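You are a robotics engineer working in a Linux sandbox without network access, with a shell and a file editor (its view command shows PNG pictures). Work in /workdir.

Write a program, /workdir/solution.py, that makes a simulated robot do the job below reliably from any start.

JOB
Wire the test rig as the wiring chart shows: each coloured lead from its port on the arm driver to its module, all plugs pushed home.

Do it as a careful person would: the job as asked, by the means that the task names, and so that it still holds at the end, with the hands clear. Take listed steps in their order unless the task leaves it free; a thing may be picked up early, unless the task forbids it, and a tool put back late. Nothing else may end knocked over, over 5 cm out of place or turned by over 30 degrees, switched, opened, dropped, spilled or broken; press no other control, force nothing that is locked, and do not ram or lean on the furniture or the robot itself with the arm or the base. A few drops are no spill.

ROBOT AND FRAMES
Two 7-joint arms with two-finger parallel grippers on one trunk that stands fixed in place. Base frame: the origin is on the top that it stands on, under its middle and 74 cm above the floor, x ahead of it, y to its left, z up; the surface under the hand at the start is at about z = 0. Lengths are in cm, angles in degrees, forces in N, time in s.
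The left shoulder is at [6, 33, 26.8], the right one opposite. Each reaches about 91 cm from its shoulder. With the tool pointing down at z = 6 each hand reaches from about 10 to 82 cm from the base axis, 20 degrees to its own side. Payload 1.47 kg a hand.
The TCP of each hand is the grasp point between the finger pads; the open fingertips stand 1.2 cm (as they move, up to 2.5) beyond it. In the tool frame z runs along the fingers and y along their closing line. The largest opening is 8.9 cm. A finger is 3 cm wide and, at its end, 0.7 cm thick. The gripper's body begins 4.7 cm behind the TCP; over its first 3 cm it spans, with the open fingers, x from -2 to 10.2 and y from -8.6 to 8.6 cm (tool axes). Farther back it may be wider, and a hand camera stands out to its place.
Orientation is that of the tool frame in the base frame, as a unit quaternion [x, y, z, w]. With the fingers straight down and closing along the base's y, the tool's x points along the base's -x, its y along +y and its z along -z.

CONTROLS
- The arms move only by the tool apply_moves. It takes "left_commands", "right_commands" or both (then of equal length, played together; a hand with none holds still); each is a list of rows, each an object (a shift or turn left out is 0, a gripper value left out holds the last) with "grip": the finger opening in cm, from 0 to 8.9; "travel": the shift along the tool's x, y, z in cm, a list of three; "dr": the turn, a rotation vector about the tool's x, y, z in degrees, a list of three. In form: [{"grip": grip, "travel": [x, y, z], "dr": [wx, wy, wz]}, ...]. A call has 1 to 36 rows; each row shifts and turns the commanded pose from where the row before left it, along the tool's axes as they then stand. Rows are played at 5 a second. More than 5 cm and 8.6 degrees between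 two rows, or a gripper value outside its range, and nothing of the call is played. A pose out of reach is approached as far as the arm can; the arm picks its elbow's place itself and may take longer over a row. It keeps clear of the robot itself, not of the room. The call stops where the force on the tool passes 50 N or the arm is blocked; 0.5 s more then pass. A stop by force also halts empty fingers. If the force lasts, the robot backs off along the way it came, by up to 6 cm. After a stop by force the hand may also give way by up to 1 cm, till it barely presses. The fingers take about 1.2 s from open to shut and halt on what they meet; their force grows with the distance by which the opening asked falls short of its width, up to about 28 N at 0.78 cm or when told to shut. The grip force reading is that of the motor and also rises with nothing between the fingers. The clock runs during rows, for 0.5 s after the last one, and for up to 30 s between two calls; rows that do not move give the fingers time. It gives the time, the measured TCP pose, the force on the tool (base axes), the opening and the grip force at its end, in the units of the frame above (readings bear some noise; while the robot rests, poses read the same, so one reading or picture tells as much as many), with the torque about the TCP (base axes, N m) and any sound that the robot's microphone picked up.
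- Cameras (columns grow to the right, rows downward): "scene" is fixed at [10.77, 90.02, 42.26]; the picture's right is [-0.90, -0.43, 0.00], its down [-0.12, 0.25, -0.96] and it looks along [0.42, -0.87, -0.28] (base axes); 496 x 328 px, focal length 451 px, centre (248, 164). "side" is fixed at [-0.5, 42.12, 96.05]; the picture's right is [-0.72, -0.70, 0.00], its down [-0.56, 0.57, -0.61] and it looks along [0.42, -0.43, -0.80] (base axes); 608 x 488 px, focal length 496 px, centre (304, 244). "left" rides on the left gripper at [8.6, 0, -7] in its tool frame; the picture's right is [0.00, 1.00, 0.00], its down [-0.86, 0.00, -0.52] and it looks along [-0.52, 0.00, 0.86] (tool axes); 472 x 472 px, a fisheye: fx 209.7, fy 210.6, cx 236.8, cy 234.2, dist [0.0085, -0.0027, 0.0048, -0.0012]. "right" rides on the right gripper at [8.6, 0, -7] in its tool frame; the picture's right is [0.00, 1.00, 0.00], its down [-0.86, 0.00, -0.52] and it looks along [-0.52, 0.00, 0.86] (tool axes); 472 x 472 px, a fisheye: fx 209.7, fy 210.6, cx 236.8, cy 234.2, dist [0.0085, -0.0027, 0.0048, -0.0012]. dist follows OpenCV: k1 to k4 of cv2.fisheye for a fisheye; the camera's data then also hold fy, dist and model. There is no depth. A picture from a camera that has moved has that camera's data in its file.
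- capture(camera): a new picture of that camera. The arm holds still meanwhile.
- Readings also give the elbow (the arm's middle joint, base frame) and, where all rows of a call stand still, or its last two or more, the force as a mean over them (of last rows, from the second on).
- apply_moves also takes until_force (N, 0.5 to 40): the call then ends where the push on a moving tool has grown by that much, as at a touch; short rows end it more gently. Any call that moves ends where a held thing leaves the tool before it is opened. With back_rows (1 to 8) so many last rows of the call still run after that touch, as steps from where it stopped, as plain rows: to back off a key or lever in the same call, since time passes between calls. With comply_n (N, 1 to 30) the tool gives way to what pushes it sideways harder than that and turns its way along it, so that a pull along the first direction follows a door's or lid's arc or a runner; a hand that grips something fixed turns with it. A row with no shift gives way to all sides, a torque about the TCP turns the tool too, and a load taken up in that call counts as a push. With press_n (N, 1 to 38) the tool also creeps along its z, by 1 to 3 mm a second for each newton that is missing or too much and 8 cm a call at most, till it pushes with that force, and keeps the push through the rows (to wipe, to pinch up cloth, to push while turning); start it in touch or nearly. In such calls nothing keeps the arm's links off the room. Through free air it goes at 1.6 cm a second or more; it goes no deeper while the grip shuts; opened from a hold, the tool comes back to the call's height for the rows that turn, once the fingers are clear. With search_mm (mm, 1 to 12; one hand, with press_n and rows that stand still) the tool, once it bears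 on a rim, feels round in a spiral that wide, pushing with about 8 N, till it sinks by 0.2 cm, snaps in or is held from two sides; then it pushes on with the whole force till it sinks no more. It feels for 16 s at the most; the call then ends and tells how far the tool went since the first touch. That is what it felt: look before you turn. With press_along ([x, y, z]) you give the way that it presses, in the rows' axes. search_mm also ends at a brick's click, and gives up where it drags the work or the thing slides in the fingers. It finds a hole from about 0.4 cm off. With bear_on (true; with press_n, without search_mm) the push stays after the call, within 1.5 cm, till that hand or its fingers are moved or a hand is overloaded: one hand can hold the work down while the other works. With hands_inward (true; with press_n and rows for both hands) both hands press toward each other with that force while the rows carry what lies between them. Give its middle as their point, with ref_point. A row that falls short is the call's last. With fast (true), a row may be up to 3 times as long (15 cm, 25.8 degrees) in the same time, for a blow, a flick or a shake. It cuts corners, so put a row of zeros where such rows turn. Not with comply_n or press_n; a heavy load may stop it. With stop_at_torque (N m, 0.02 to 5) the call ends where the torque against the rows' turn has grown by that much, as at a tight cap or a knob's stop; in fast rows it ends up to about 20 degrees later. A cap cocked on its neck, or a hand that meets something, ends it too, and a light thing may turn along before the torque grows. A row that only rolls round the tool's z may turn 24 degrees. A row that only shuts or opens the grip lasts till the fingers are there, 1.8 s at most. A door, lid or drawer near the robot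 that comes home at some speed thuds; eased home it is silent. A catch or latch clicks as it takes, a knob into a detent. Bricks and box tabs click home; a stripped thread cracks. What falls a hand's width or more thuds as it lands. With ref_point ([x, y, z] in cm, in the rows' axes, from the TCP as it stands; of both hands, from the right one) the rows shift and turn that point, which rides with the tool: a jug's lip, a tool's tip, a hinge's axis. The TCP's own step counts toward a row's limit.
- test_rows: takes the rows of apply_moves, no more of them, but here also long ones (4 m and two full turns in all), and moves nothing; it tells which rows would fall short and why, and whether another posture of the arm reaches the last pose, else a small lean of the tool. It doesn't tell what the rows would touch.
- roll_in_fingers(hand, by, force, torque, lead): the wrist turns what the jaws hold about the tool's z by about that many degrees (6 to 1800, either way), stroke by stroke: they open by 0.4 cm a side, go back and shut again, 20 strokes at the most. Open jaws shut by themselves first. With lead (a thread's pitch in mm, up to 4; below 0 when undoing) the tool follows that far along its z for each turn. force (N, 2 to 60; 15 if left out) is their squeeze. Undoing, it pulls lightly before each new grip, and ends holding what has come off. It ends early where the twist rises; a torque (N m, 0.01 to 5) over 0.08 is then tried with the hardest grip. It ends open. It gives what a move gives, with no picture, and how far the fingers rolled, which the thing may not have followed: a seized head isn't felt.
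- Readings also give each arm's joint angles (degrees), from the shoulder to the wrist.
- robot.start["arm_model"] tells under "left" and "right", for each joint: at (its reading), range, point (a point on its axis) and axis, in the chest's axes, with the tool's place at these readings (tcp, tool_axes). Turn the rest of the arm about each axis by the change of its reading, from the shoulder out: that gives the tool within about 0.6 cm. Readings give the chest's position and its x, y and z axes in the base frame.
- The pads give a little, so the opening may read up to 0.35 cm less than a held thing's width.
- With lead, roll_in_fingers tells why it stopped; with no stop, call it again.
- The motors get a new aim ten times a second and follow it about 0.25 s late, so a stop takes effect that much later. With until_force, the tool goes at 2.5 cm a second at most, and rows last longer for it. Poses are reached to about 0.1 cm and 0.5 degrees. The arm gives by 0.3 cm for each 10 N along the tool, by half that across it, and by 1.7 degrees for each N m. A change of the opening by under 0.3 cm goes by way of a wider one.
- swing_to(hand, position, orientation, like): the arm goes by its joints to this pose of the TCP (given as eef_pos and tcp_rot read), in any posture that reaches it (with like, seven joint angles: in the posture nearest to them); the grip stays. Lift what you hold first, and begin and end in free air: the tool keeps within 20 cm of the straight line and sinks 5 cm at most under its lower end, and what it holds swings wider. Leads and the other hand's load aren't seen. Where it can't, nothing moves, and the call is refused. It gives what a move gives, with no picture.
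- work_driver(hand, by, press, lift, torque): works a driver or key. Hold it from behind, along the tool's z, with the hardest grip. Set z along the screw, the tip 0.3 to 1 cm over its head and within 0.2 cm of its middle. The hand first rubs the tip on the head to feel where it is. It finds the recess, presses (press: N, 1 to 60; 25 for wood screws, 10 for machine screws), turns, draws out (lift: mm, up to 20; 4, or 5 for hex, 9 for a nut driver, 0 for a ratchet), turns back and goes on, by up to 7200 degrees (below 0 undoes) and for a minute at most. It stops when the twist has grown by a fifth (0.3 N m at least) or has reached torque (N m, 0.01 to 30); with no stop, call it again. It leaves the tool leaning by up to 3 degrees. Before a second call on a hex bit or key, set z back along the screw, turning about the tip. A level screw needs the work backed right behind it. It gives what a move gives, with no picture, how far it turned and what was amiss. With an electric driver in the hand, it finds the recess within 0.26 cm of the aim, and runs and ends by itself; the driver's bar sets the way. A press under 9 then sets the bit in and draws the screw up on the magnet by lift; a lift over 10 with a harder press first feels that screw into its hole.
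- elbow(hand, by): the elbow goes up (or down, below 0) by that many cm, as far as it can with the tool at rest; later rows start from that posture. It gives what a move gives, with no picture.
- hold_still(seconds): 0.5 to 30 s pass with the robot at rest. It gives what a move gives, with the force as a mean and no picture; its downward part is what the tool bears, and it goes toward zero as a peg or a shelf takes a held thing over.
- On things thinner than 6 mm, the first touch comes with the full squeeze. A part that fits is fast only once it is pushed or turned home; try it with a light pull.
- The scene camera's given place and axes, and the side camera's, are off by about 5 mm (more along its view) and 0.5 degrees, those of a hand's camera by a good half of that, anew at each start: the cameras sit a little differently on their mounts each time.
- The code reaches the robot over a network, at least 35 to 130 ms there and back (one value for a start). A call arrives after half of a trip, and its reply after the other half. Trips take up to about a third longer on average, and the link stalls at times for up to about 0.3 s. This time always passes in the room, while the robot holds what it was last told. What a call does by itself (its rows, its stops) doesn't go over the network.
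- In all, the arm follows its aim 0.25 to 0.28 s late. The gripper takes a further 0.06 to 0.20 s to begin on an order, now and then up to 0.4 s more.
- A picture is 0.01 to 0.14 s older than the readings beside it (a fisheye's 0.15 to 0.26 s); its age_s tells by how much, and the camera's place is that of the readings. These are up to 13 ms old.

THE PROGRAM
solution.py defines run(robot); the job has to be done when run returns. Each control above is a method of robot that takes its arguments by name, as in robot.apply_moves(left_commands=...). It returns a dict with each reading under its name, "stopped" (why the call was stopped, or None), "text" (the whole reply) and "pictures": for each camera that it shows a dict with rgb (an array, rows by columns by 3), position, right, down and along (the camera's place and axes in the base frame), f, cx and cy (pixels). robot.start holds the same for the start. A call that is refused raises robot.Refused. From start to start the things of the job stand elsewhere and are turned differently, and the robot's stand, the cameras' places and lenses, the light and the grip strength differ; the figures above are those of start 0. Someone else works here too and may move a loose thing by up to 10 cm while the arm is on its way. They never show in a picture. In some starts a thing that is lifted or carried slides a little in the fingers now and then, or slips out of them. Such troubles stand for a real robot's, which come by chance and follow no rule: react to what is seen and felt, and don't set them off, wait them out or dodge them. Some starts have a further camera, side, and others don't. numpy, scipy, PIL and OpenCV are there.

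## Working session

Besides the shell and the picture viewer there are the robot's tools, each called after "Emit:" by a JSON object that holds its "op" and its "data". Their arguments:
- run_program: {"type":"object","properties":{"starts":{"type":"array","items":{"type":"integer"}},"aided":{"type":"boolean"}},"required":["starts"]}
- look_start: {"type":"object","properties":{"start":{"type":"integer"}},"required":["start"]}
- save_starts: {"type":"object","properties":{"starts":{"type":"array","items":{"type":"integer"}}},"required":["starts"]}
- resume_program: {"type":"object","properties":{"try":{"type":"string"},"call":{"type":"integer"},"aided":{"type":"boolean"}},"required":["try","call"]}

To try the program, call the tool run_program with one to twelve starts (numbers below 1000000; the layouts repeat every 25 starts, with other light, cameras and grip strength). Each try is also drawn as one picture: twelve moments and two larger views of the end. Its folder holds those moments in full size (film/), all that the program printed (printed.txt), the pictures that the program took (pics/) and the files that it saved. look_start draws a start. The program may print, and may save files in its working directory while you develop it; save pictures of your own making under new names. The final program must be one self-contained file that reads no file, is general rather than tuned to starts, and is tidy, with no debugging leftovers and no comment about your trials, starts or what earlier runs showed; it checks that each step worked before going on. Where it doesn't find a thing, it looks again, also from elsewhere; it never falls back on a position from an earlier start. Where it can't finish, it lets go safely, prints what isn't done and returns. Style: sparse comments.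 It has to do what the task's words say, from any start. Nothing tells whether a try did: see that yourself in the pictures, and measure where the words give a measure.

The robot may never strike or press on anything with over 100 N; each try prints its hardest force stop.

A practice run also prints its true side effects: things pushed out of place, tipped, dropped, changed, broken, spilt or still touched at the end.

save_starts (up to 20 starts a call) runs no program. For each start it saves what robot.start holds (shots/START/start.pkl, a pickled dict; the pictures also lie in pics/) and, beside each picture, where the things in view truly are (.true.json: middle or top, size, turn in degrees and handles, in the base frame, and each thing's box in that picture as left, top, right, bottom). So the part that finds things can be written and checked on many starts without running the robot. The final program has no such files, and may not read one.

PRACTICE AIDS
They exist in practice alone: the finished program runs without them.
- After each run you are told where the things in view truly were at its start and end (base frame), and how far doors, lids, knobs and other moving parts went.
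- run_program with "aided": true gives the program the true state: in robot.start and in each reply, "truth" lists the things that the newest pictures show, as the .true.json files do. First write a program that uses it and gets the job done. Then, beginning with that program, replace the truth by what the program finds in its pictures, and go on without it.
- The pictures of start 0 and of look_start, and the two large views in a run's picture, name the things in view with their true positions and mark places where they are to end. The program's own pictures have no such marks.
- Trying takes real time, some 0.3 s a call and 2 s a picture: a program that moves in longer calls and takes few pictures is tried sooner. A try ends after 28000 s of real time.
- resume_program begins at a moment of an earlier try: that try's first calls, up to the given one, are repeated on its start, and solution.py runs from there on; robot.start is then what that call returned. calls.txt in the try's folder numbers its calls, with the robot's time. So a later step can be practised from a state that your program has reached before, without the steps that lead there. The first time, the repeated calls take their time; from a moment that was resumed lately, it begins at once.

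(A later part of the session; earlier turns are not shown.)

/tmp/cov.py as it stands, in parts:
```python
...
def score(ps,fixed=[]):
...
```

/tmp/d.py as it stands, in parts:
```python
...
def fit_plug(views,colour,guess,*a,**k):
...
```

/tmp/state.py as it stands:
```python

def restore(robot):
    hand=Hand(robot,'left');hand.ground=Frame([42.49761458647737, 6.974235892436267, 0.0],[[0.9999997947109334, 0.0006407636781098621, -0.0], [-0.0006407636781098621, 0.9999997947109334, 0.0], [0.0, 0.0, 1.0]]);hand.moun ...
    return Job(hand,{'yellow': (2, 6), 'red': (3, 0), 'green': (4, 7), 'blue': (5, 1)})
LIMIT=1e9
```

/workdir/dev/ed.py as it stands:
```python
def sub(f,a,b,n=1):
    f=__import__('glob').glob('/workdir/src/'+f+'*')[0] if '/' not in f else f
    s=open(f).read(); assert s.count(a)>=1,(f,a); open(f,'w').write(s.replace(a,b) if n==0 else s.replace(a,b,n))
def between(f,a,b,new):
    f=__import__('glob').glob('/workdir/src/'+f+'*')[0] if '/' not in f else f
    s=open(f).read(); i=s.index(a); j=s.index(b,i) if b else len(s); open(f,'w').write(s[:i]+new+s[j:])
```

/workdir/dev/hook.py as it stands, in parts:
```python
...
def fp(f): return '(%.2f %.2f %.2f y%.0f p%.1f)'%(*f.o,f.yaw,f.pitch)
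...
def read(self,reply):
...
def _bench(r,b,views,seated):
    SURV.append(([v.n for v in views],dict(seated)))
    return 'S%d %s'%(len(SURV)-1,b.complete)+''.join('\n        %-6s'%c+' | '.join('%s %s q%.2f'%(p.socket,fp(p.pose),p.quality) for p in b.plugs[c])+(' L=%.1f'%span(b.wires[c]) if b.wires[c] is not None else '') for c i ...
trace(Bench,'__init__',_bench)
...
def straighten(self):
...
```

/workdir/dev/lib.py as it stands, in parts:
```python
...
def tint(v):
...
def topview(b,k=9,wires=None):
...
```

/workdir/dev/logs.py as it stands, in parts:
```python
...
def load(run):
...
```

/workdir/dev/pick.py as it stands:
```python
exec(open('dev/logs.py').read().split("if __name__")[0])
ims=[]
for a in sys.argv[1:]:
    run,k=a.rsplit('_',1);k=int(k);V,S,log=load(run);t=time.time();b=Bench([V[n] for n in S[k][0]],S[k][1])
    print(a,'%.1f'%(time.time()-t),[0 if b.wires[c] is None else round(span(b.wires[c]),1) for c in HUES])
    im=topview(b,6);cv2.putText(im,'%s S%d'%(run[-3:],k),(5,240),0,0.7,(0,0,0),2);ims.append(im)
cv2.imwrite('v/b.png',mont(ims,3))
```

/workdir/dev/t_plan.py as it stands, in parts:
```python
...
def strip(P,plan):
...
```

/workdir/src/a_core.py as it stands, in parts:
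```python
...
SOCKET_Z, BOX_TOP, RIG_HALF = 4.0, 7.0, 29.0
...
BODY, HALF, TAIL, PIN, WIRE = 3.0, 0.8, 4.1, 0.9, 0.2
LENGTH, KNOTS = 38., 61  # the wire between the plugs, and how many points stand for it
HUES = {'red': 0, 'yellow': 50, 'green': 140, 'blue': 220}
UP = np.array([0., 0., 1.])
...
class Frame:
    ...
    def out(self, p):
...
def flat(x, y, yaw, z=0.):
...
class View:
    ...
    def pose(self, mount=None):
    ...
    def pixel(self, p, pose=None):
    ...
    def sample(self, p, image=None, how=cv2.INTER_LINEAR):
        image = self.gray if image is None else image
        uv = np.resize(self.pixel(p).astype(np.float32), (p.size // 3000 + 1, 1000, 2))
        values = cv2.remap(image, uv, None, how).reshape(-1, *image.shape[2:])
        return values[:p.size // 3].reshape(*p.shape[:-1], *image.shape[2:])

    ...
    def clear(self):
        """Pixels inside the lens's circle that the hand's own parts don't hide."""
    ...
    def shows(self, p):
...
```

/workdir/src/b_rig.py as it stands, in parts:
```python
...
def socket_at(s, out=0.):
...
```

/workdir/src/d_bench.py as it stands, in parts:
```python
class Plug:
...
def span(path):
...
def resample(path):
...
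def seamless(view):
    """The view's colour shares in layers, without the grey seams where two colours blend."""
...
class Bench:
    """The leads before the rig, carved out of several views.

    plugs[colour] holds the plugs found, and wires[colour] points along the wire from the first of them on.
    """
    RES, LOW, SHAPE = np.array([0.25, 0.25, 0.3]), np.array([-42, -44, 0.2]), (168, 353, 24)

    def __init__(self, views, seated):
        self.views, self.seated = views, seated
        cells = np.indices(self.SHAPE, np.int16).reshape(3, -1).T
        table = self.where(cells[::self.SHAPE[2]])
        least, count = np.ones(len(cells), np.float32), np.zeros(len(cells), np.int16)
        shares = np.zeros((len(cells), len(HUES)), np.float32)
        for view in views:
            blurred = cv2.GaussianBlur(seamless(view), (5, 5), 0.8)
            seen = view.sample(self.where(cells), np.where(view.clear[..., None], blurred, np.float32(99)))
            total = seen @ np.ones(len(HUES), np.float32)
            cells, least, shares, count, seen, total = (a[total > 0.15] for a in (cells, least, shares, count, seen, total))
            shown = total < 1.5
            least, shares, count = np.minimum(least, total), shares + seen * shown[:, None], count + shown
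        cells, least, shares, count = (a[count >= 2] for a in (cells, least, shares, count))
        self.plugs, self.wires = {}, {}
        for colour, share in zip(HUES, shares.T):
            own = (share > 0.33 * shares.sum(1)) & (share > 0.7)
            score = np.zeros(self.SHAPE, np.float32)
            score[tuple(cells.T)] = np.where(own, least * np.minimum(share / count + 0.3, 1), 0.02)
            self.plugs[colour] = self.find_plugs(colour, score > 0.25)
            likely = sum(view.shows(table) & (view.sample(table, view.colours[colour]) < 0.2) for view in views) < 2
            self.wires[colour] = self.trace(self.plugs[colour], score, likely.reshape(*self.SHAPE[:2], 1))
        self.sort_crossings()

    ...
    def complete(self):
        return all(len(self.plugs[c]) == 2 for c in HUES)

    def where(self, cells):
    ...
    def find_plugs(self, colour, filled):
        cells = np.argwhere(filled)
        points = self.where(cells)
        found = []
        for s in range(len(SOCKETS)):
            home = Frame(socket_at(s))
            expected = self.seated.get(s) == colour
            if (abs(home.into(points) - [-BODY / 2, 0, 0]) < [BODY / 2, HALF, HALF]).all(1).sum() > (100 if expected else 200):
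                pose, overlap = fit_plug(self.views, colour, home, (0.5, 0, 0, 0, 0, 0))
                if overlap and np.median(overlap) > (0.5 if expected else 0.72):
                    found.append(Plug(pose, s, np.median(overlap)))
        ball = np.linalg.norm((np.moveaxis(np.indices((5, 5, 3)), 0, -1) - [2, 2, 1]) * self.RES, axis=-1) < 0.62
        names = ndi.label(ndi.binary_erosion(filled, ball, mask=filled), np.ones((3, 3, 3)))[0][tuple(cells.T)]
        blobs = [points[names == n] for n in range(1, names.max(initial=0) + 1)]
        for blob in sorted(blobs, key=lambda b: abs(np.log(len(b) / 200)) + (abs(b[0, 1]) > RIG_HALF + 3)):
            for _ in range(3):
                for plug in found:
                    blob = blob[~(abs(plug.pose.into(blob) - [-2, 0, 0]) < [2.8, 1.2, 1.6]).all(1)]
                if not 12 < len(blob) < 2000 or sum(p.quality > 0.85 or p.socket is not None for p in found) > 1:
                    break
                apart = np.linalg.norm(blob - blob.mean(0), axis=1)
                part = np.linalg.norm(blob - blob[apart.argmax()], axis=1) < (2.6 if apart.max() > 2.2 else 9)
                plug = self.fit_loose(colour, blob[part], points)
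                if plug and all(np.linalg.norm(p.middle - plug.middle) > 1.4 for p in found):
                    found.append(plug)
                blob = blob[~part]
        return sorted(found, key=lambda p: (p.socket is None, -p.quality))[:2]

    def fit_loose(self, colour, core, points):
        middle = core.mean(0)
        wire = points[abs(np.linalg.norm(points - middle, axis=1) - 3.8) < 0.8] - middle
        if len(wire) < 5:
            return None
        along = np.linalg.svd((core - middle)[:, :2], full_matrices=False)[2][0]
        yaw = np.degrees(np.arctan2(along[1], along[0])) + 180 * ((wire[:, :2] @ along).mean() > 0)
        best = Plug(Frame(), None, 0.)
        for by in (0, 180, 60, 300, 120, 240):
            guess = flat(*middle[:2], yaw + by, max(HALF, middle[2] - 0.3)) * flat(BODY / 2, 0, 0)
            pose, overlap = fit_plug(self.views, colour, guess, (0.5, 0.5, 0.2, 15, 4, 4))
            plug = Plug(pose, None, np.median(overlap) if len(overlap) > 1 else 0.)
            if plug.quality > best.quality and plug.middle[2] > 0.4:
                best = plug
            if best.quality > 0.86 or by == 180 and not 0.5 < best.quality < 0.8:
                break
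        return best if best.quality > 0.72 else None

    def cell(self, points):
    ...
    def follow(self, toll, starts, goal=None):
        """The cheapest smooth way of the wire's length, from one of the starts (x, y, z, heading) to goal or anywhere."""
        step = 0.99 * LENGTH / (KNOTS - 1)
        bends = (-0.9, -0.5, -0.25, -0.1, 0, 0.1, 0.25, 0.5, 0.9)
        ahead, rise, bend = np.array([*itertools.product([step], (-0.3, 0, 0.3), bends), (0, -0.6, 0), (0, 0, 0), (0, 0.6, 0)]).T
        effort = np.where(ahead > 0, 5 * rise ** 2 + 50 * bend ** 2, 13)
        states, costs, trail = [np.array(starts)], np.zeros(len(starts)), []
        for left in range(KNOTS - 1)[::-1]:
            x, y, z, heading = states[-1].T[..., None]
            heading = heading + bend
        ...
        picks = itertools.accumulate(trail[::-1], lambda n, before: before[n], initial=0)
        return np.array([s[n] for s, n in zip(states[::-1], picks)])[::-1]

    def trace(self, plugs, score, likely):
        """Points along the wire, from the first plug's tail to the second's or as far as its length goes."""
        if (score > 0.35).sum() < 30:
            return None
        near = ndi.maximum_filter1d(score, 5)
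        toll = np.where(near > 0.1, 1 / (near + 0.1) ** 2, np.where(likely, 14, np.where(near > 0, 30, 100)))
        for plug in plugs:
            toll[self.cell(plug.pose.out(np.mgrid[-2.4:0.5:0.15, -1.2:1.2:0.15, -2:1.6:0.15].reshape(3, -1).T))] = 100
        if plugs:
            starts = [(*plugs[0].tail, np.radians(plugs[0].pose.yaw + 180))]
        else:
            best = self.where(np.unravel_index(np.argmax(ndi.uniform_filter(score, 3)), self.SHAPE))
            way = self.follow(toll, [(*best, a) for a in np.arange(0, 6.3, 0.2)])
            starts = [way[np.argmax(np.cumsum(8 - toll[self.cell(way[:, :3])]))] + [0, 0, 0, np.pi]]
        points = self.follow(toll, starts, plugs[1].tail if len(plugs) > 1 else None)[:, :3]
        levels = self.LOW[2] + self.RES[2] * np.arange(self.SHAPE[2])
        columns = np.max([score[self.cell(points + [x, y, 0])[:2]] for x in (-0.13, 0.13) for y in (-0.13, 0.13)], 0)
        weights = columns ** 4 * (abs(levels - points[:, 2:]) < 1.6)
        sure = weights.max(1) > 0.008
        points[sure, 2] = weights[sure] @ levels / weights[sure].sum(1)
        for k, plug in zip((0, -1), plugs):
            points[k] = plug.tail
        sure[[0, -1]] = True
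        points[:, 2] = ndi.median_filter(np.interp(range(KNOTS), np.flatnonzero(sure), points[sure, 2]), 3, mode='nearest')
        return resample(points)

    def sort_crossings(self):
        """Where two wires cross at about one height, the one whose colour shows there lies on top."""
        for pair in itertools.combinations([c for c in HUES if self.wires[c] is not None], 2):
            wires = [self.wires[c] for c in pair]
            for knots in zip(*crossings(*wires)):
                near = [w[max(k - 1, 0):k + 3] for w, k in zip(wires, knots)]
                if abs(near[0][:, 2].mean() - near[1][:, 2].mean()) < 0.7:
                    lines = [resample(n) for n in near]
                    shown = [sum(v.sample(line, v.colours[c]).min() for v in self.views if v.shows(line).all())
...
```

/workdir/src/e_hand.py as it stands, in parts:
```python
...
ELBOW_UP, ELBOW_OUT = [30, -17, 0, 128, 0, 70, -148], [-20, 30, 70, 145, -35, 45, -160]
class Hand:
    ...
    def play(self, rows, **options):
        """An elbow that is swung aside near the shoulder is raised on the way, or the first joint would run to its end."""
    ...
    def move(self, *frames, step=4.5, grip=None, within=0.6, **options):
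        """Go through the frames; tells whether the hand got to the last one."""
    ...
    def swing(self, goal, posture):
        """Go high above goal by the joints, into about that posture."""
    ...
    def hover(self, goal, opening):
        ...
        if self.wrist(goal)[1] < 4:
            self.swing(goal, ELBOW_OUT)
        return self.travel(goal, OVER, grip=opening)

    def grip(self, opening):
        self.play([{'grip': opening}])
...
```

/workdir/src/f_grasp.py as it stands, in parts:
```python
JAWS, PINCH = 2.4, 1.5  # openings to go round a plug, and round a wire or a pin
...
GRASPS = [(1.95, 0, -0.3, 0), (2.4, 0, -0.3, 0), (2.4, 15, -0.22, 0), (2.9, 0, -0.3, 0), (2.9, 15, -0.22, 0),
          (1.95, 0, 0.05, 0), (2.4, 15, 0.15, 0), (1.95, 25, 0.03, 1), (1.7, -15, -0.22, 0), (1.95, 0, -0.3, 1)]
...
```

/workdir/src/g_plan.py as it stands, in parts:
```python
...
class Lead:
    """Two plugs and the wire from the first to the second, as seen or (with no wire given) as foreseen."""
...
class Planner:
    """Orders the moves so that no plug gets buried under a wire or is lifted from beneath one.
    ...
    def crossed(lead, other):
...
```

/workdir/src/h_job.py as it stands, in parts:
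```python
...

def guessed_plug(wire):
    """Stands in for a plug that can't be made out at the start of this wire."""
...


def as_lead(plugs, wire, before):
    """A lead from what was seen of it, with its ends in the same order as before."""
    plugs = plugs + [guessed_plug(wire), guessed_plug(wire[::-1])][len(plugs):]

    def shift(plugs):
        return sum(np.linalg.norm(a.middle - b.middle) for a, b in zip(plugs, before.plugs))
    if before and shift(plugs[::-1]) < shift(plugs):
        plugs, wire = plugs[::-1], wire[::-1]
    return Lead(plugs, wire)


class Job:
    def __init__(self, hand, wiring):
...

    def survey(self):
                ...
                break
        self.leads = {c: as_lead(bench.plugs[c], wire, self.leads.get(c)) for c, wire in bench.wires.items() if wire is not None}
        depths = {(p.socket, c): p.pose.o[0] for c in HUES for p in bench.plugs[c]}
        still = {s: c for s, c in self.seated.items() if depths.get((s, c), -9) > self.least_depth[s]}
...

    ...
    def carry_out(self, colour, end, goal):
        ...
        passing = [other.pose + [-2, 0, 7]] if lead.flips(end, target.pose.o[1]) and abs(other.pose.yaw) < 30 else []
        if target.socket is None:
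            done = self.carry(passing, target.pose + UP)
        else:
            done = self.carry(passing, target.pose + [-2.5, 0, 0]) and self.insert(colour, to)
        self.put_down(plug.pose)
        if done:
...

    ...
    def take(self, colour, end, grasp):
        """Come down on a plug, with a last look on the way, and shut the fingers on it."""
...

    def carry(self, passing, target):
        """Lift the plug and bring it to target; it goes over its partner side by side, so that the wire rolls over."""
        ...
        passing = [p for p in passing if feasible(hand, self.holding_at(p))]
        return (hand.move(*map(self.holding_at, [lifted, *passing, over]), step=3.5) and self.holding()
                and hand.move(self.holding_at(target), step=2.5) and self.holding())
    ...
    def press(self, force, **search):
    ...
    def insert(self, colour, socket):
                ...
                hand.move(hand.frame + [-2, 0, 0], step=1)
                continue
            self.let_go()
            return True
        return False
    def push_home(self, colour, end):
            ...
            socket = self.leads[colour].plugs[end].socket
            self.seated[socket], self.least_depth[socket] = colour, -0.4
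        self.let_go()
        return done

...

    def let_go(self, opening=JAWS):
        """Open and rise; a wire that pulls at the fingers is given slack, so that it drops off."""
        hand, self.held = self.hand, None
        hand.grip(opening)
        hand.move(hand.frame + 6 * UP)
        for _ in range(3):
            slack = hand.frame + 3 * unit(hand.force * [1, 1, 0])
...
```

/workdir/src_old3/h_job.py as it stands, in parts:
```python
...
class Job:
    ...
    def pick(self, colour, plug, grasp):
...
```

View /workdir/v/b.png

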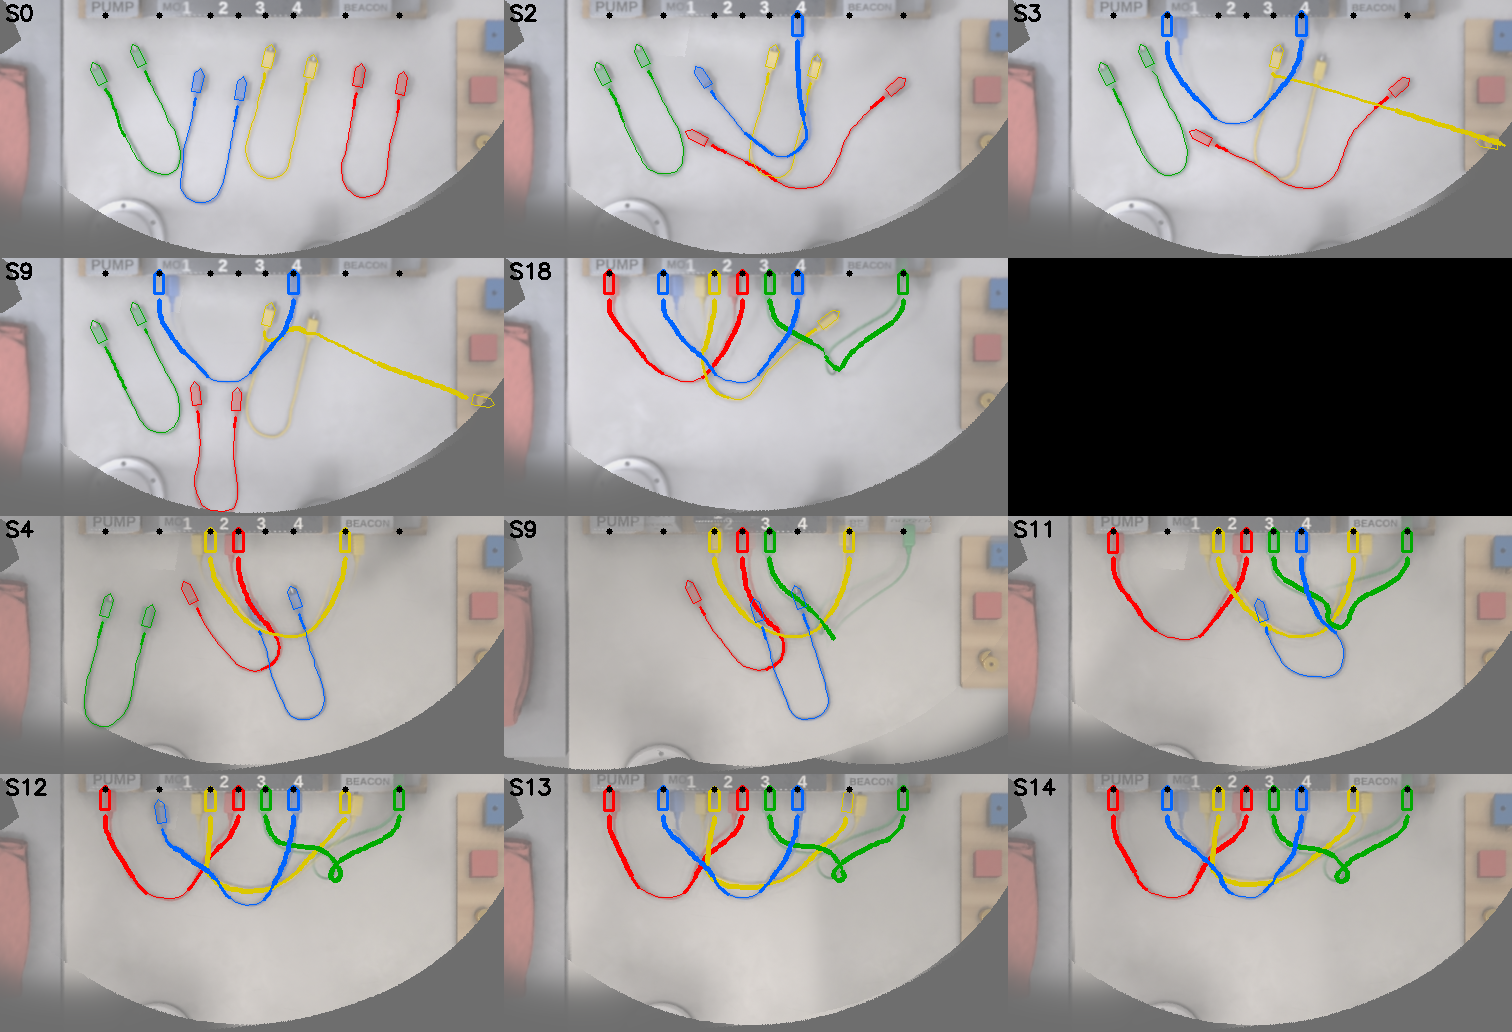

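```bash
cd /workdir && tail -3 runs/024_start321/calls.txt; cat > /tmp/x.py <<'E'

def _run(robot):
    job=restore(robot);job.survey();h=job.hand
    for c,s,opt in (('green',4,{}),('green',7,{'search_mm':1}),('yellow',6,{}),('blue',1,{'search_mm':4})):
        e=[p.socket for p in job.leads[c].plugs].index(s)
        print(c,s,opt,job.take(c,e,GRASPS[1]),fp(h.frame))
        t=CLOCK[0];job.press(20,**opt);print(' pressed',fp(h.frame),h.force,CLOCK[0]-t)
        if c=='yellow':
            h.play([{'travel':[0.01,0,0]}]);print(' nudge',fp(h.frame),h.force)
        h.grip(2.4);print(' open',fp(h.frame),h.force)
        h.play([{'travel':[0,0,-0.3]}]);print(' row',fp(h.frame),h.force)
        job.let_go()
E
dev/exp.sh 024_start321 /tmp/x.py
cat > /tmp/g.py <<'E'
exec(open('dev/logs.py').read().split("if __name__")[0])
V,S,log=load('024_start322');vs=[V[n] for n in S[9][0]]
print(fit_plug(vs,'green',Frame(socket_at(7)),(0.5,0,0,0,0,0))[1],S[9][1])
ims=[]
for v in vs:
    u,w=v.pixel(socket_at(7,3)).astype(int)
    if v.shows(socket_at(7,2)):
        sl=np.s_[max(w-30,0):max(w-30,0)+60,max(min(u-30,412),0):max(min(u-30,412),0)+60]
        ims.append(np.vstack([cv2.resize(a[sl],None,fx=3,fy=3,interpolation=0) for a in (v.rgb[...,::-1],tint(v))]))
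cv2.imwrite('v/t.png',np.hstack(ims))
E
python3 /tmp/g.py
```

```text
268 454.8 s hold_still
269 454.9 s capture
270 463.3 s apply_moves
built
[np.float64(0.9328621540761013), np.float64(0.8517112875708923), np.float64(0.8239775723794316), np.float64(0.9082183958172024)] {6: 'yellow', 2: 'yellow', 3: 'red', 4: 'green', 7: 'green'}
```

View /workdir/v/t.png

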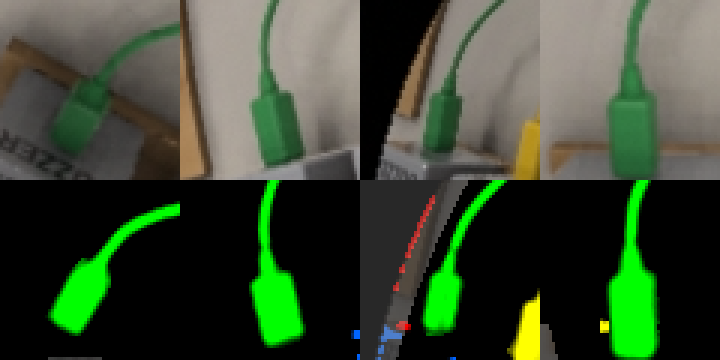

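Emit:
{"op": "resume_program", "data": {"try": "024_start321", "call": 270}}

```text
start 321: the program ran to its end; ended at 572 s after 60 calls; force stops 0; side effects: none; picture: runs/025_start321/film.png
truly, at the start (base frame, cm): yellow lead middle [26.5, 1.9, 0.5]; yellow plug middle [38.6, 5.7, 0.8], turned -85.0 degrees; yellow plug middle [37.7, -0.8, 0.8], turned -85.0 degrees; red lead middle [25.4, -4.7, 0.4]; red plug middle [37.1, -8.1, 0.8], turned -121.0 degrees; red plug middle [33.2, -14.0, 0.8], turned -124.0 degrees; green lead middle [26.8, 28.5, 0.3]; green plug middle [35.1, 37.5, 0.8], turned -60.0 degrees; green plug middle [38.7, 31.2, 0.8], turned -60.0 degrees; blue lead middle [31.0, 8.2, 0.3]; blue plug middle [38.8, 17.6, 0.8], turned -57.0 degrees; blue plug middle [42.7, 11.5, 0.8], turned -57.0 degrees; rubber pad middle [35.0, -25.8, 1.4], turned -90.0 degrees; thumb nut middle [26.7, -25.8, 1.5], turned -90.0 degrees; clamp plate middle [43.0, -32.0, 2.3], turned -90.0 degrees; vacuum pump middle [35.0, -32.8, 3.8], turned -90.0 degrees
truly, at the end (base frame, cm): yellow lead middle [37.7, 10.5, 3.1]; yellow plug middle [45.9, 18.9, 4.0], turned -90.0 degrees; yellow plug middle [45.9, -3.3, 4.0], turned -94.0 degrees; red lead middle [39.1, 20.6, 3.5]; red plug middle [45.9, 14.3, 4.0], turned -89.0 degrees; red plug middle [45.9, 36.4, 4.0], turned -87.0 degrees; green lead middle [36.9, -1.1, 2.9]; green plug middle [45.9, -12.4, 4.0], turned -92.0 degrees; green plug middle [46.0, 9.7, 4.0], turned -90.0 degrees; blue lead middle [35.8, 16.3, 1.9]; blue plug middle [45.9, 27.5, 4.1], turned -90.0 degrees; blue plug middle [45.9, 5.1, 4.0], turned -90.0 degrees; relay middle [35.0, -39.0, 2.4],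 turned -90.0 degrees; vacuum pump middle [35.0, -32.8, 3.8], turned -90.0 degrees; thumb nut middle [26.7, -38.2, 1.5], turned -90.0 degrees; pump chassis middle [31.0, -57.0, 4.1], turned -90.0 degrees
green 4 {} True (-2.31 -2.28 6.17 y-0 p-0.1)
 pressed (-2.24 -2.30 6.12 y-0 p-1.1) [-19.6   0.1   8.6] 1.3999999999999773
 open (-2.24 -2.30 6.13 y-0 p-1.3) [-0.3  0.3 -0.2]
 row (-1.37 -2.17 6.47 y0 p-0.3) [-3.1 -0.4  0.1]
green 7 {'search_mm': 1} True (-2.38 -24.45 6.34 y-1 p0.2)
 pressed (-2.29 -24.48 6.32 y-1 p-0.4) [-9.6 -4.4  5.2] 17.200000000000045
 open (-2.29 -24.48 6.31 y-1 p-0.2) [-0.5 -0.5 -0.6]
 row (-1.69 -24.08 6.43 y-1 p-0.0) [-0.8 -3.3  0.1]
yellow 6 {} True (-2.33 -15.25 6.14 y-4 p0.0)
 pressed (-2.23 -15.31 6.08 y-4 p-1.4) [-21.3   6.9   9.7] 1.3999999999999773
 nudge (-2.23 -15.29 6.07 y-4 p-1.4) [-20.4   7.   10.1]
 open (-2.24 -15.28 6.07 y-4 p-1.5) [ 0.8 -1.  -0.2]
 row (-1.47 -15.35 6.29 y-4 p-0.3) [-4.7  0.5  0.9]
blue 1 {'search_mm': 4} True (-2.07 15.50 6.18 y0 p0.1)
 pressed (-1.87 15.49 6.21 y-0 p-4.0) [-0.8 -0.   0.1] 13.199999999999932
 open (-1.86 15.49 6.21 y-0 p-4.0) [ 0.2  0.6 -0.6]
 row (-1.91 15.49 6.54 y-0 p-4.0) [-0.2  0.3 -0.2]
```

```bash
cd /workdir && cat > /tmp/g.py <<'E'
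exec(open('dev/logs.py').read().split("if __name__")[0])
V,S,log=load('024_start322');vs=[V[n] for n in S[9][0]]
for v in vs:
    p=socket_at(7,1.5)[None];print(v.pixel(p),v.shows(p),v.sample(p,np.where(v.clear[...,None],seamless(v),np.float32(99))),v.pose().o)
E
python3 /tmp/g.py
```

```text
[[147.23  235.224]] [ True] [[0. 0. 1. 0.]] [-20.744 -25.563  22.551]
[[ 83.403 224.02 ]] [ True] [[0. 0. 1. 0.]] [-0.243 -4.821 25.597]
[[ 80.824 304.166]] [False] [[99. 99. 99. 99.]] [-21.94    4.105  23.627]
[[29.742 88.787]] [False] [[99. 99. 99. 99.]] [-1.602 28.944 26.385]
[[-10.657 216.337]] [False] [[0. 0. 0. 0.]] [-18.1    20.428  24.224]
[[ 27.354 160.878]] [ True] [[0.    0.    0.998 0.   ]] [-5.444  8.221 25.43 ]
[[192.073 252.708]] [ True] [[0. 0. 1. 0.]] [ -7.811 -19.642  25.51 ]
```

```bash
cd /workdir && cat > /tmp/e6.py <<'E'
exec(open('dev/ed.py').read())
sub('a',"cv2.remap(image, uv, None, how)","cv2.remap(image, uv, None, how, borderMode=cv2.BORDER_REPLICATE)")
sub('d',"""            self.plugs[colour] = self.find_plugs(colour, score > 0.25)
""","""            plugs = self.find_plugs(colour, score > 0.25)
""")
sub('d',"self.wires[colour] = self.trace(self.plugs[colour], score, likely.reshape(*self.SHAPE[:2], 1))","self.plugs[colour], self.wires[colour] = self.trace(plugs, score, likely.reshape(*self.SHAPE[:2], 1))")
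sub('d',"return sorted(found, key=lambda p: (p.socket is None, -p.quality))[:2]","return sorted(found, key=lambda p: (p.socket is None, abs(p.middle[1]) > RIG_HALF + 5, -p.quality))[:3]")
sub('d','''from one of the starts (x, y, z, heading) to goal or anywhere."""''','''from one of the starts (x, y, z, heading) to goal or anywhere, and its cost."""''')
sub('d',"zip(states[::-1], picks)])[::-1]\n","zip(states[::-1], picks)])[::-1], costs[0]\n")
between('d',"    def trace(","    def sort_crossings",'''    def trace(self, plugs, score, likely):
        """Those plugs that a wire joins, and points along it from the first one's tail on."""
        near = ndi.maximum_filter1d(score, 5)
        toll = np.where(near > 0.1, 1 / (near + 0.1) ** 2, np.where(likely, 14, np.where(near > 0, 30, 100)))
        for plug in plugs:
            toll[self.cell(plug.pose.out(np.mgrid[-2.4:0.5:0.15, -1.2:1.2:0.15, -2:1.6:0.15].reshape(3, -1).T))] = 100
        for ends in [*itertools.combinations(plugs, 2), *itertools.combinations(plugs, 1), ()]:
            start = (*ends[0].tail, np.radians(ends[0].pose.yaw + 180)) if ends else self.wire_end(toll, score)
            way, cost = self.follow(toll, [start], ends[1].tail if len(ends) > 1 else None)
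            if cost < 1500 and span(way[:, :3]) > 8:
                return list(ends), self.levelled(way[:, :3], ends, score)
        return [], None

    def wire_end(self, toll, score):
        """Where the colour's longest streak ends, and the heading back along it."""
        ridge = ndi.uniform_filter(score.max(2), 9) * score.max(2) * (abs(self.LOW[1] + self.RES[1] * np.arange(self.SHAPE[1])) < RIG_HALF)
        i, j = np.unravel_index(np.argmax(ridge), ridge.shape)
        way, _ = self.follow(toll, [(*self.where([i, j, score[i, j].argmax()]), a) for a in np.arange(0, 6.3, 0.2)])
        return way[np.argmax(np.cumsum(8 - toll[self.cell(way[:, :3])]))] + [0, 0, 0, np.pi]

    def levelled(self, points, plugs, score):
        """The points at the height where the colour lies, from tail to tail."""
        levels = self.LOW[2] + self.RES[2] * np.arange(self.SHAPE[2])
        columns = np.max([score[self.cell(points + [x, y, 0])[:2]] for x in (-0.13, 0.13) for y in (-0.13, 0.13)], 0)
        weights = columns ** 4 * (abs(levels - points[:, 2:]) < 1.6)
        sure = weights.max(1) > 0.008
        points[sure, 2] = weights[sure] @ levels / weights[sure].sum(1)
        for k, plug in zip((0, -1), plugs):
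            points[k] = plug.tail
        sure[[0, -1]] = True
        points[:, 2] = ndi.median_filter(np.interp(range(KNOTS), np.flatnonzero(sure), points[sure, 2]), 3, mode='nearest')
        return resample(points)

''')
sub('e',"""            self.swing(goal, ELBOW_OUT)
""","""            self.swing(goal, ELBOW_OUT)
        else:
            self.straighten()
""")
sub('h',"""    def let_go(self, opening=JAWS):
        \"\"\"Open and rise; a wire that pulls at the fingers is given slack, so that it drops off.\"\"\"
        hand, self.held = self.hand, None
        hand.grip(opening)
        hand.move(hand.frame + 6 * UP)
""","""    def let_go(self, opening=JAWS, back=0.):
        \"\"\"Open and rise; a wire that pulls at the fingers is given slack, so that it drops off.

        After a press the arm still aims ahead of where it is, so it then goes back first.
        \"\"\"
        hand, self.held = self.hand, None
        hand.grip(opening)
        hand.move(hand.frame + [-back, 0, 0.2], hand.frame + [-back, 0, 6], within=1.5)
""")
sub('h',"""                continue
            self.let_go()
""","""                continue
            self.let_go(back=0.9)
""")
sub('h',"""colour, -0.4
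        self.let_go()
""","""colour, -0.4
        self.let_go(back=0.9)
""")
sub('h',"""        if target.socket is None:
            done = self.carry(passing, target.pose + UP)
        else:
            done = self.carry(passing, target.pose + [-2.5, 0, 0]) and self.insert(colour, to)
""","""        hooked = any(lower for c in self.leads if c != colour for _, _, lower in Planner.crossed(lead, self.leads[c]))
        care = {'until_force': min(8 + 5 * self.tries[colour, end], 30)} if hooked else {}
        if target.socket is None:
            done = self.carry(passing, target.pose + UP, care)
        else:
            done = self.carry(passing, target.pose + [-2.5, 0, 0], care) and self.insert(colour, to)
""")
sub('h',"def carry(self, passing, target):","def carry(self, passing, target, care):")
sub('h',"[lifted, *passing, over]), step=3.5) and","[lifted, *passing, over]), step=3.5, **care) and")
E
python3 /tmp/e6.py; cat > dev/t_trace.py <<'E'
exec(open('dev/logs.py').read().split("if __name__")[0])
import os
C=[]
_f=Bench.follow
def f(self,toll,starts,goal=None):
    r=_f(self,toll,starts,goal);C.append('%d%s'%(r[1],'' if goal is not None else 's'));return r
Bench.follow=f
for run in sys.argv[1:]:
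    V,S,log=load(run)
    for k in range(0,min(len(S),26)):
        C.clear();b=Bench([V[n] for n in S[k][0]],S[k][1])
        if max(int(c.strip('s')) for c in C)>600 or not b.complete or len(C)>4:
            print(run,k,b.complete,' '.join(C),flush=True)
            im=topview(b,6);cv2.putText(im,'%s S%d'%(run[-3:],k),(5,240),0,0.7,(0,0,0),2);os.makedirs('v/tr',exist_ok=True);cv2.imwrite('v/tr/%s_%02d.png'%(run,k),im)
E
rm -rf v/tr; (python3 dev/t_trace.py 019_start318 019_start320 024_start319 > /tmp/t1.txt 2>&1 &); python3 dev/t_trace.py 024_start314 024_start322 022_start312 > /tmp/t2.txt 2>&1; sleep 20; cat /tmp/t1.txt /tmp/t2.txt
```

```text
Still running in the background as job /tmp/bash_jobs.1000/4d475e08d8f1 (pid 6484).
```

```bash
cd /workdir && cat /tmp/t1.txt /tmp/t2.txt | cut -c5-
```

```text
start318 10 False 117 2700 154s 130 166
start320 16 True 411 145 118 644
start320 18 False 421 151 122 678s
start320 19 False 410 147 131 677s
start320 20 True 244 170 133 1329
start320 21 True 230 160 126 1364
start320 22 True 118 162 135 1264
start320 23 True 146 158 135 662
start320 24 True 133 160 125 819
start320 25 True 127 151 138 648
start319 7 False 149 162 123s 118s 192
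start319 12 False 196 153 157s 166
start314 3 False 104 17366 240s 343 158
start314 4 False 109 18145 301s 420 164
start314 5 False 103 4954 241s 485 160
start314 6 False 110 15090 273s 412 159
start314 7 False 179 19341 132s 503 164
start314 8 False 172 5222 137s 441 170
start314 9 False 190 5148 136s 443 163
start314 11 False 153 49716 148s 453 171
start314 12 False 128 78446 159s 252 172
start314 13 False 119 77860 172s 291 173
start314 14 False 130 74103 149s 335 172
start314 15 False 128 46404 197s 338 180
start314 16 False 152 48624 168s 346 166
start322 4 False 161 143 239 143s
start322 6 False 164 145 148 140s
start322 7 False 202 145 141 134s
start322 8 False 159 137 295 141s
start312 7 True 137 151 1214 162
start312 8 True 141 153 1236 163
start312 9 True 174 158 1288 170
```

```bash
cd /workdir && python3 - <<'E'
exec(open('dev/ed.py').read())
sub('d',"[*itertools.combinations(plugs, 2), *itertools","[*itertools.permutations(plugs, 2), *itertools")
sub('d',"cost < 1500","cost < 2000")
E
cat > dev/miss.py <<'E'
exec(open('dev/logs.py').read().split("if __name__")[0])
ims=[]
_fp=fit_plug;REC=[]
def fit_plug(views,colour,guess,spread,*a,**k):
    r=_fp(views,colour,guess,spread,*a,**k);REC.append((colour,guess,r));return r
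for a in sys.argv[1:]:
    run,k=a.rsplit('_',1);k=int(k);V,S,log=load(run);REC.clear();vs=[V[n] for n in S[k][0]];b=Bench(vs,S[k][1])
    for c in HUES:
        if len(b.plugs[c])<2 and b.wires[c] is not None:
            g=guessed_plug(b.wires[c][::-1]);print(a,c,'guess',g.pose.o.round(1),round(g.pose.yaw))
            for cc,gu,(p,ov) in REC:
                if cc==c and np.linalg.norm(Plug(gu).middle-g.middle)<4: print('    from',gu.o.round(1),round(gu.yaw),'->',p.o.round(1),round(p.yaw),round(p.pitch),np.round(ov,2))
            row=[]
            for v in vs[:7]:
                u,w=v.pixel(g.middle).astype(int);u=min(max(u-25,0),422);w=min(max(w-25,0),422);sl=np.s_[w:w+50,u:u+50]
                row.append(np.hstack([cv2.resize(x[sl],None,fx=2,fy=2,interpolation=cv2.INTER_CUBIC) for x in (v.rgb[...,::-1],tint(v))]))
            row+=[row[0]*0]*(7-len(row));ims.append(np.hstack(row))
cv2.imwrite('v/t.png',np.vstack(ims))
E
python3 dev/miss.py 024_start314_3 024_start314_12 024_start322_4 024_start322_6 024_start319_7 024_start319_12 019_start318_10
```

```text
024_start314_3 yellow guess [ -7.5 -10.    0.8] -13
024_start314_12 yellow guess [ -7.2 -10.5   0.8] -31
024_start322_4 blue guess [-12.3  -0.    0.8] 19
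    from [-11.8  -0.    0.8] 14 -> [-11.7   0.2   1. ] 17 3 [0.7  0.83 0.7  0.71]
    from [-14.7  -0.7   0.8] -166 -> [-14.8  -0.7   0.6] -168 -7 [0.68 0.75 0.6  0.69]
    from [-12.9   1.1   0.8] 74 -> [-12.2   0.8   0.7] 50 -10 [0.68 0.63 0.48 0.57]
    from [-12.2  -1.4   0.8] -46 -> [-12.1  -0.9   1. ] -28 8 [0.56 0.49 0.46 0.55]
    from [-14.3   0.7   0.8] 134 -> [-15.    0.2   0.8] 158 0 [0.67 0.57 0.44 0.57]
    from [-13.7  -1.8   0.8] -106 -> [-14.4  -1.3   1.1] -138 13 [0.66 0.64 0.55 0.64]
024_start322_6 blue guess [-12.3   0.4   0.8] 21
    from [-11.8   0.2   0.8] 17 -> [-11.7   0.1   1. ] 17 2 [0.68 0.82 0.71]
    from [-14.7  -0.7   0.8] -163 -> [-15.   -0.7   0.7] -169 -6 [0.57 0.73 0.66]
    from [-12.9   1.2   0.8] 77 -> [-12.2   0.7   0.6] 48 -14 [0.6  0.51 0.6  0.69]
    from [-12.1  -1.3   0.8] -43 -> [-11.6  -0.7   1. ] -22 2 [0.41 0.49 0.6 ]
    from [-14.3   0.8   0.8] 137 -> [-15.   -0.3   1. ] 177 -5 [0.57 0.66 0.67]
    from [-13.6  -1.7   0.8] -103 -> [-14.3  -1.4   1.1] -129 8 [0.54 0.44 0.56 0.7 ]
024_start319_7 green guess [-13.9   4.9   0.8] -17
    from [-17.5   6.2   0.8] 41 -> [-17.3   6.3   1. ] 38 -3 [0.53 0.58 0.52 0.58]
    from [-19.8   4.2   0.8] -139 -> [-20.4   4.1   0.9] -150 -1 [0.59 0.63 0.57 0.64]
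    from [-18.9   6.7   0.8] 101 -> [-18.9   6.9   0.7] 98 -5 [0.55 0.63 0.49 0.63]
    from [-17.2   4.7   0.8] -19 -> [-17.3   5.    1.3] -21 15 [0.53 0.4  0.36 0.52]
    from [-20.1   5.7   0.8] 161 -> [-20.2   5.3   0.8] -179 -5 [0.51 0.47 0.46 0.56]
    from [-18.4   3.7   0.8] -79 -> [-19.2   3.7   0.9] -100 3 [0.52 0.65 0.53 0.67]
024_start319_12 green guess [-16.5  12.8   0.8] 68
019_start318_10 yellow guess [-11.6   0.3   0.8] 37
    from [-11.4   0.7   0.8] 41 -> [-11.3   0.5   0.9] 37 1 [0.71 0.91 0.87 0.68]
    from [-13.7  -1.3   0.8] -139 -> [-13.7  -1.5   0.8] -138 0 [0.72 0.86 0.79]
    from [-12.9   1.2   0.8] 101 -> [-12.2   1.    1.4] 74 19 [0.57 0.79 0.64 0.5 ]
    from [-11.1  -0.8   0.8] -19 -> [-11.2  -0.3   0.9] -1 1 [0.61 0.68 0.65]
    from [-14.    0.2   0.8] 161 -> [-14.   -1.2   0.6] -154 -10 [0.66 0.82 0.87]
    from [-12.3  -1.8   0.8] -79 -> [-13.1  -1.8   0.6] -101 -13 [0.61 0.7  0.65 0.52]
```

View /workdir/v/t.png

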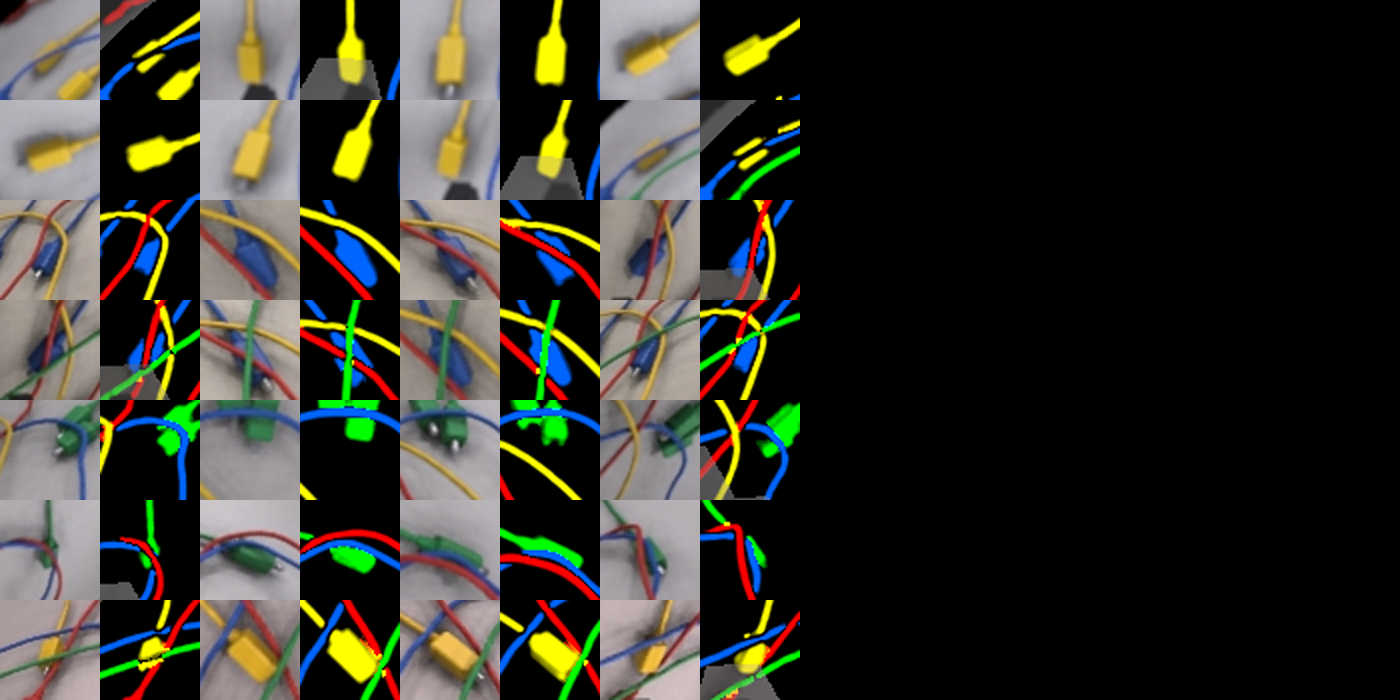

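```bash
cd /workdir && cat > /tmp/e7.py <<'E'
exec(open('dev/ed.py').read())
between('h',"def guessed_plug","class Job:",'''def as_lead(plugs, wire, before):
    """A lead from what was seen of it, with its ends in the same order as before."""
    def shift(plugs):
        return sum(np.linalg.norm(a.middle - b.middle) for a, b in zip(plugs, before.plugs))
    if before and shift(plugs[::-1]) < shift(plugs):
        plugs, wire = plugs[::-1], wire[::-1]
    return Lead(plugs, wire)


''')
sub('d',"plugs[colour] holds the plugs found, and wires[colour] points along the wire from the first of them on.","plugs[colour] holds a lead's two plugs, and wires[colour] points along its wire from the first to the second.")
sub('d',"""            self.plugs[colour], self.wires[colour] = self.trace(plugs, score, likely.reshape(*self.SHAPE[:2], 1))
""","""            plugs, wire = self.trace(plugs, score, likely.reshape(*self.SHAPE[:2], 1))
            if wire is not None:
                self.plugs[colour] = plugs + [self.plug_at(colour, w) for w in (wire, wire[::-1])[len(plugs):]]
                self.wires[colour] = wire
""")
sub('d',"return all(len(self.plugs[c]) == 2 for c in HUES)","return sum(plug.quality > 0 for plugs in self.plugs.values() for plug in plugs) == 2 * len(HUES)")
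sub('d',"""            pose, overlap = fit_plug(self.views, colour, guess, (0.5, 0.5, 0.2, 15, 4, 4))
            plug = Plug(pose, None, np.median(overlap) if len(overlap) > 1 else 0.)
            if plug.quality > best.quality and plug.middle[2] > 0.4:
                best = plug
""","""            best = max(best, self.fitted(colour, guess), key=lambda plug: plug.quality)
""")
sub('d',"""    def fit_loose(""",'''    def fitted(self, colour, guess):
        pose, overlap = fit_plug(self.views, colour, guess, (0.5, 0.5, 0.2, 15, 4, 4))
        return Plug(pose, None, np.median(overlap) if len(overlap) > 1 and Plug(pose).middle[2] > 0.4 else 0.)

    def plug_at(self, colour, wire):
        """The plug at the start of this wire; where none can be made out, a stand-in of quality 0."""
        x, y, _ = wire[0] - wire[4]
        tail = flat(*wire[0, :2], np.degrees(np.arctan2(y, x)), max(wire[0, 2] - 0.3, HALF))
        best = max((self.fitted(colour, tail * flat(TAIL + shift, 0, 0)) for shift in (0, -2, 2, -4)), key=lambda plug: plug.quality)
        return best if best.quality > 0.66 else Plug(tail * flat(TAIL, 0, 0), None, 0.)

    def fit_loose(''')
sub('d',"itertools.combinations([c for c in HUES if self.wires[c] is not None], 2)","itertools.combinations(self.wires, 2)")
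sub('h',"for c, wire in bench.wires.items() if wire is not None}","for c, wire in bench.wires.items()}")
sub('h',"for c in HUES for p in bench.plugs[c]}","for c, plugs in bench.plugs.items() for p in plugs}")
sub('/workdir/dev/hook.py',"""for p in b.plugs[c])+(' L=%.1f'%span(b.wires[c]) if b.wires[c] is not None else '') for c in HUES)""","""for p in b.plugs[c])+' L=%.1f'%span(b.wires[c]) for c in b.wires)""")
sub('/workdir/dev/lib.py',"for c in HUES:\n        W=b.wires[c]","for c in b.wires:\n        W=b.wires[c]",0)
sub('/workdir/dev/pick.py',"[0 if b.wires[c] is None else round(span(b.wires[c]),1) for c in HUES]","b.complete,' '.join('%s:%.2f,%.2f'%(c[0],*(p.quality for p in b.plugs[c])) for c in b.plugs)")
E
python3 /tmp/e7.py; python3 dev/pick.py 024_start314_3 024_start314_12 024_start322_4 024_start322_6 024_start322_8 024_start319_7 024_start319_12 019_start318_10 019_start320_18 022_start308_02 022_start312_07 024_start319_9
```

```text
024_start314_3 8.5 True r:0.91,0.86 y:0.87,0.88 g:0.87,0.85 b:0.89,0.88
024_start314_12 8.6 True r:0.85,0.80 y:0.90,0.91 g:0.88,0.88 b:0.90,0.87
024_start322_4 11.9 True r:0.86,0.93 y:0.92,0.91 g:0.91,0.89 b:0.87,0.71
024_start322_6 12.6 True r:0.86,0.93 y:0.93,0.92 g:0.90,0.88 b:0.87,0.72
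024_start322_8 11.4 True r:0.87,0.93 y:0.90,0.90 g:0.91,0.89 b:0.88,0.71
024_start319_7 8.1 True r:0.89,0.93 y:0.93,0.84 g:0.74,0.77 b:0.93,0.91
024_start319_12 5.6 True r:0.93,0.88 y:0.88,0.80 g:0.87,0.84 b:0.91,0.86
019_start318_10 8.0 True r:0.92,0.92 y:0.91,0.87 g:0.90,0.89 b:0.91,0.89
019_start320_18 12.0 False r:0.92,0.91 y:0.90,0.83 g:0.90,0.88 b:0.81,0.00
022_start308_02 11.5 True r:0.93,0.90 y:0.89,0.91 g:0.91,0.90 b:0.90,0.88
022_start312_07 5.2 True r:0.86,0.90 y:0.94,0.91 g:0.87,0.86 b:0.92,0.84
024_start319_9 7.7 True r:0.93,0.87 y:0.91,0.85 g:0.76,0.75 b:0.91,0.88
```

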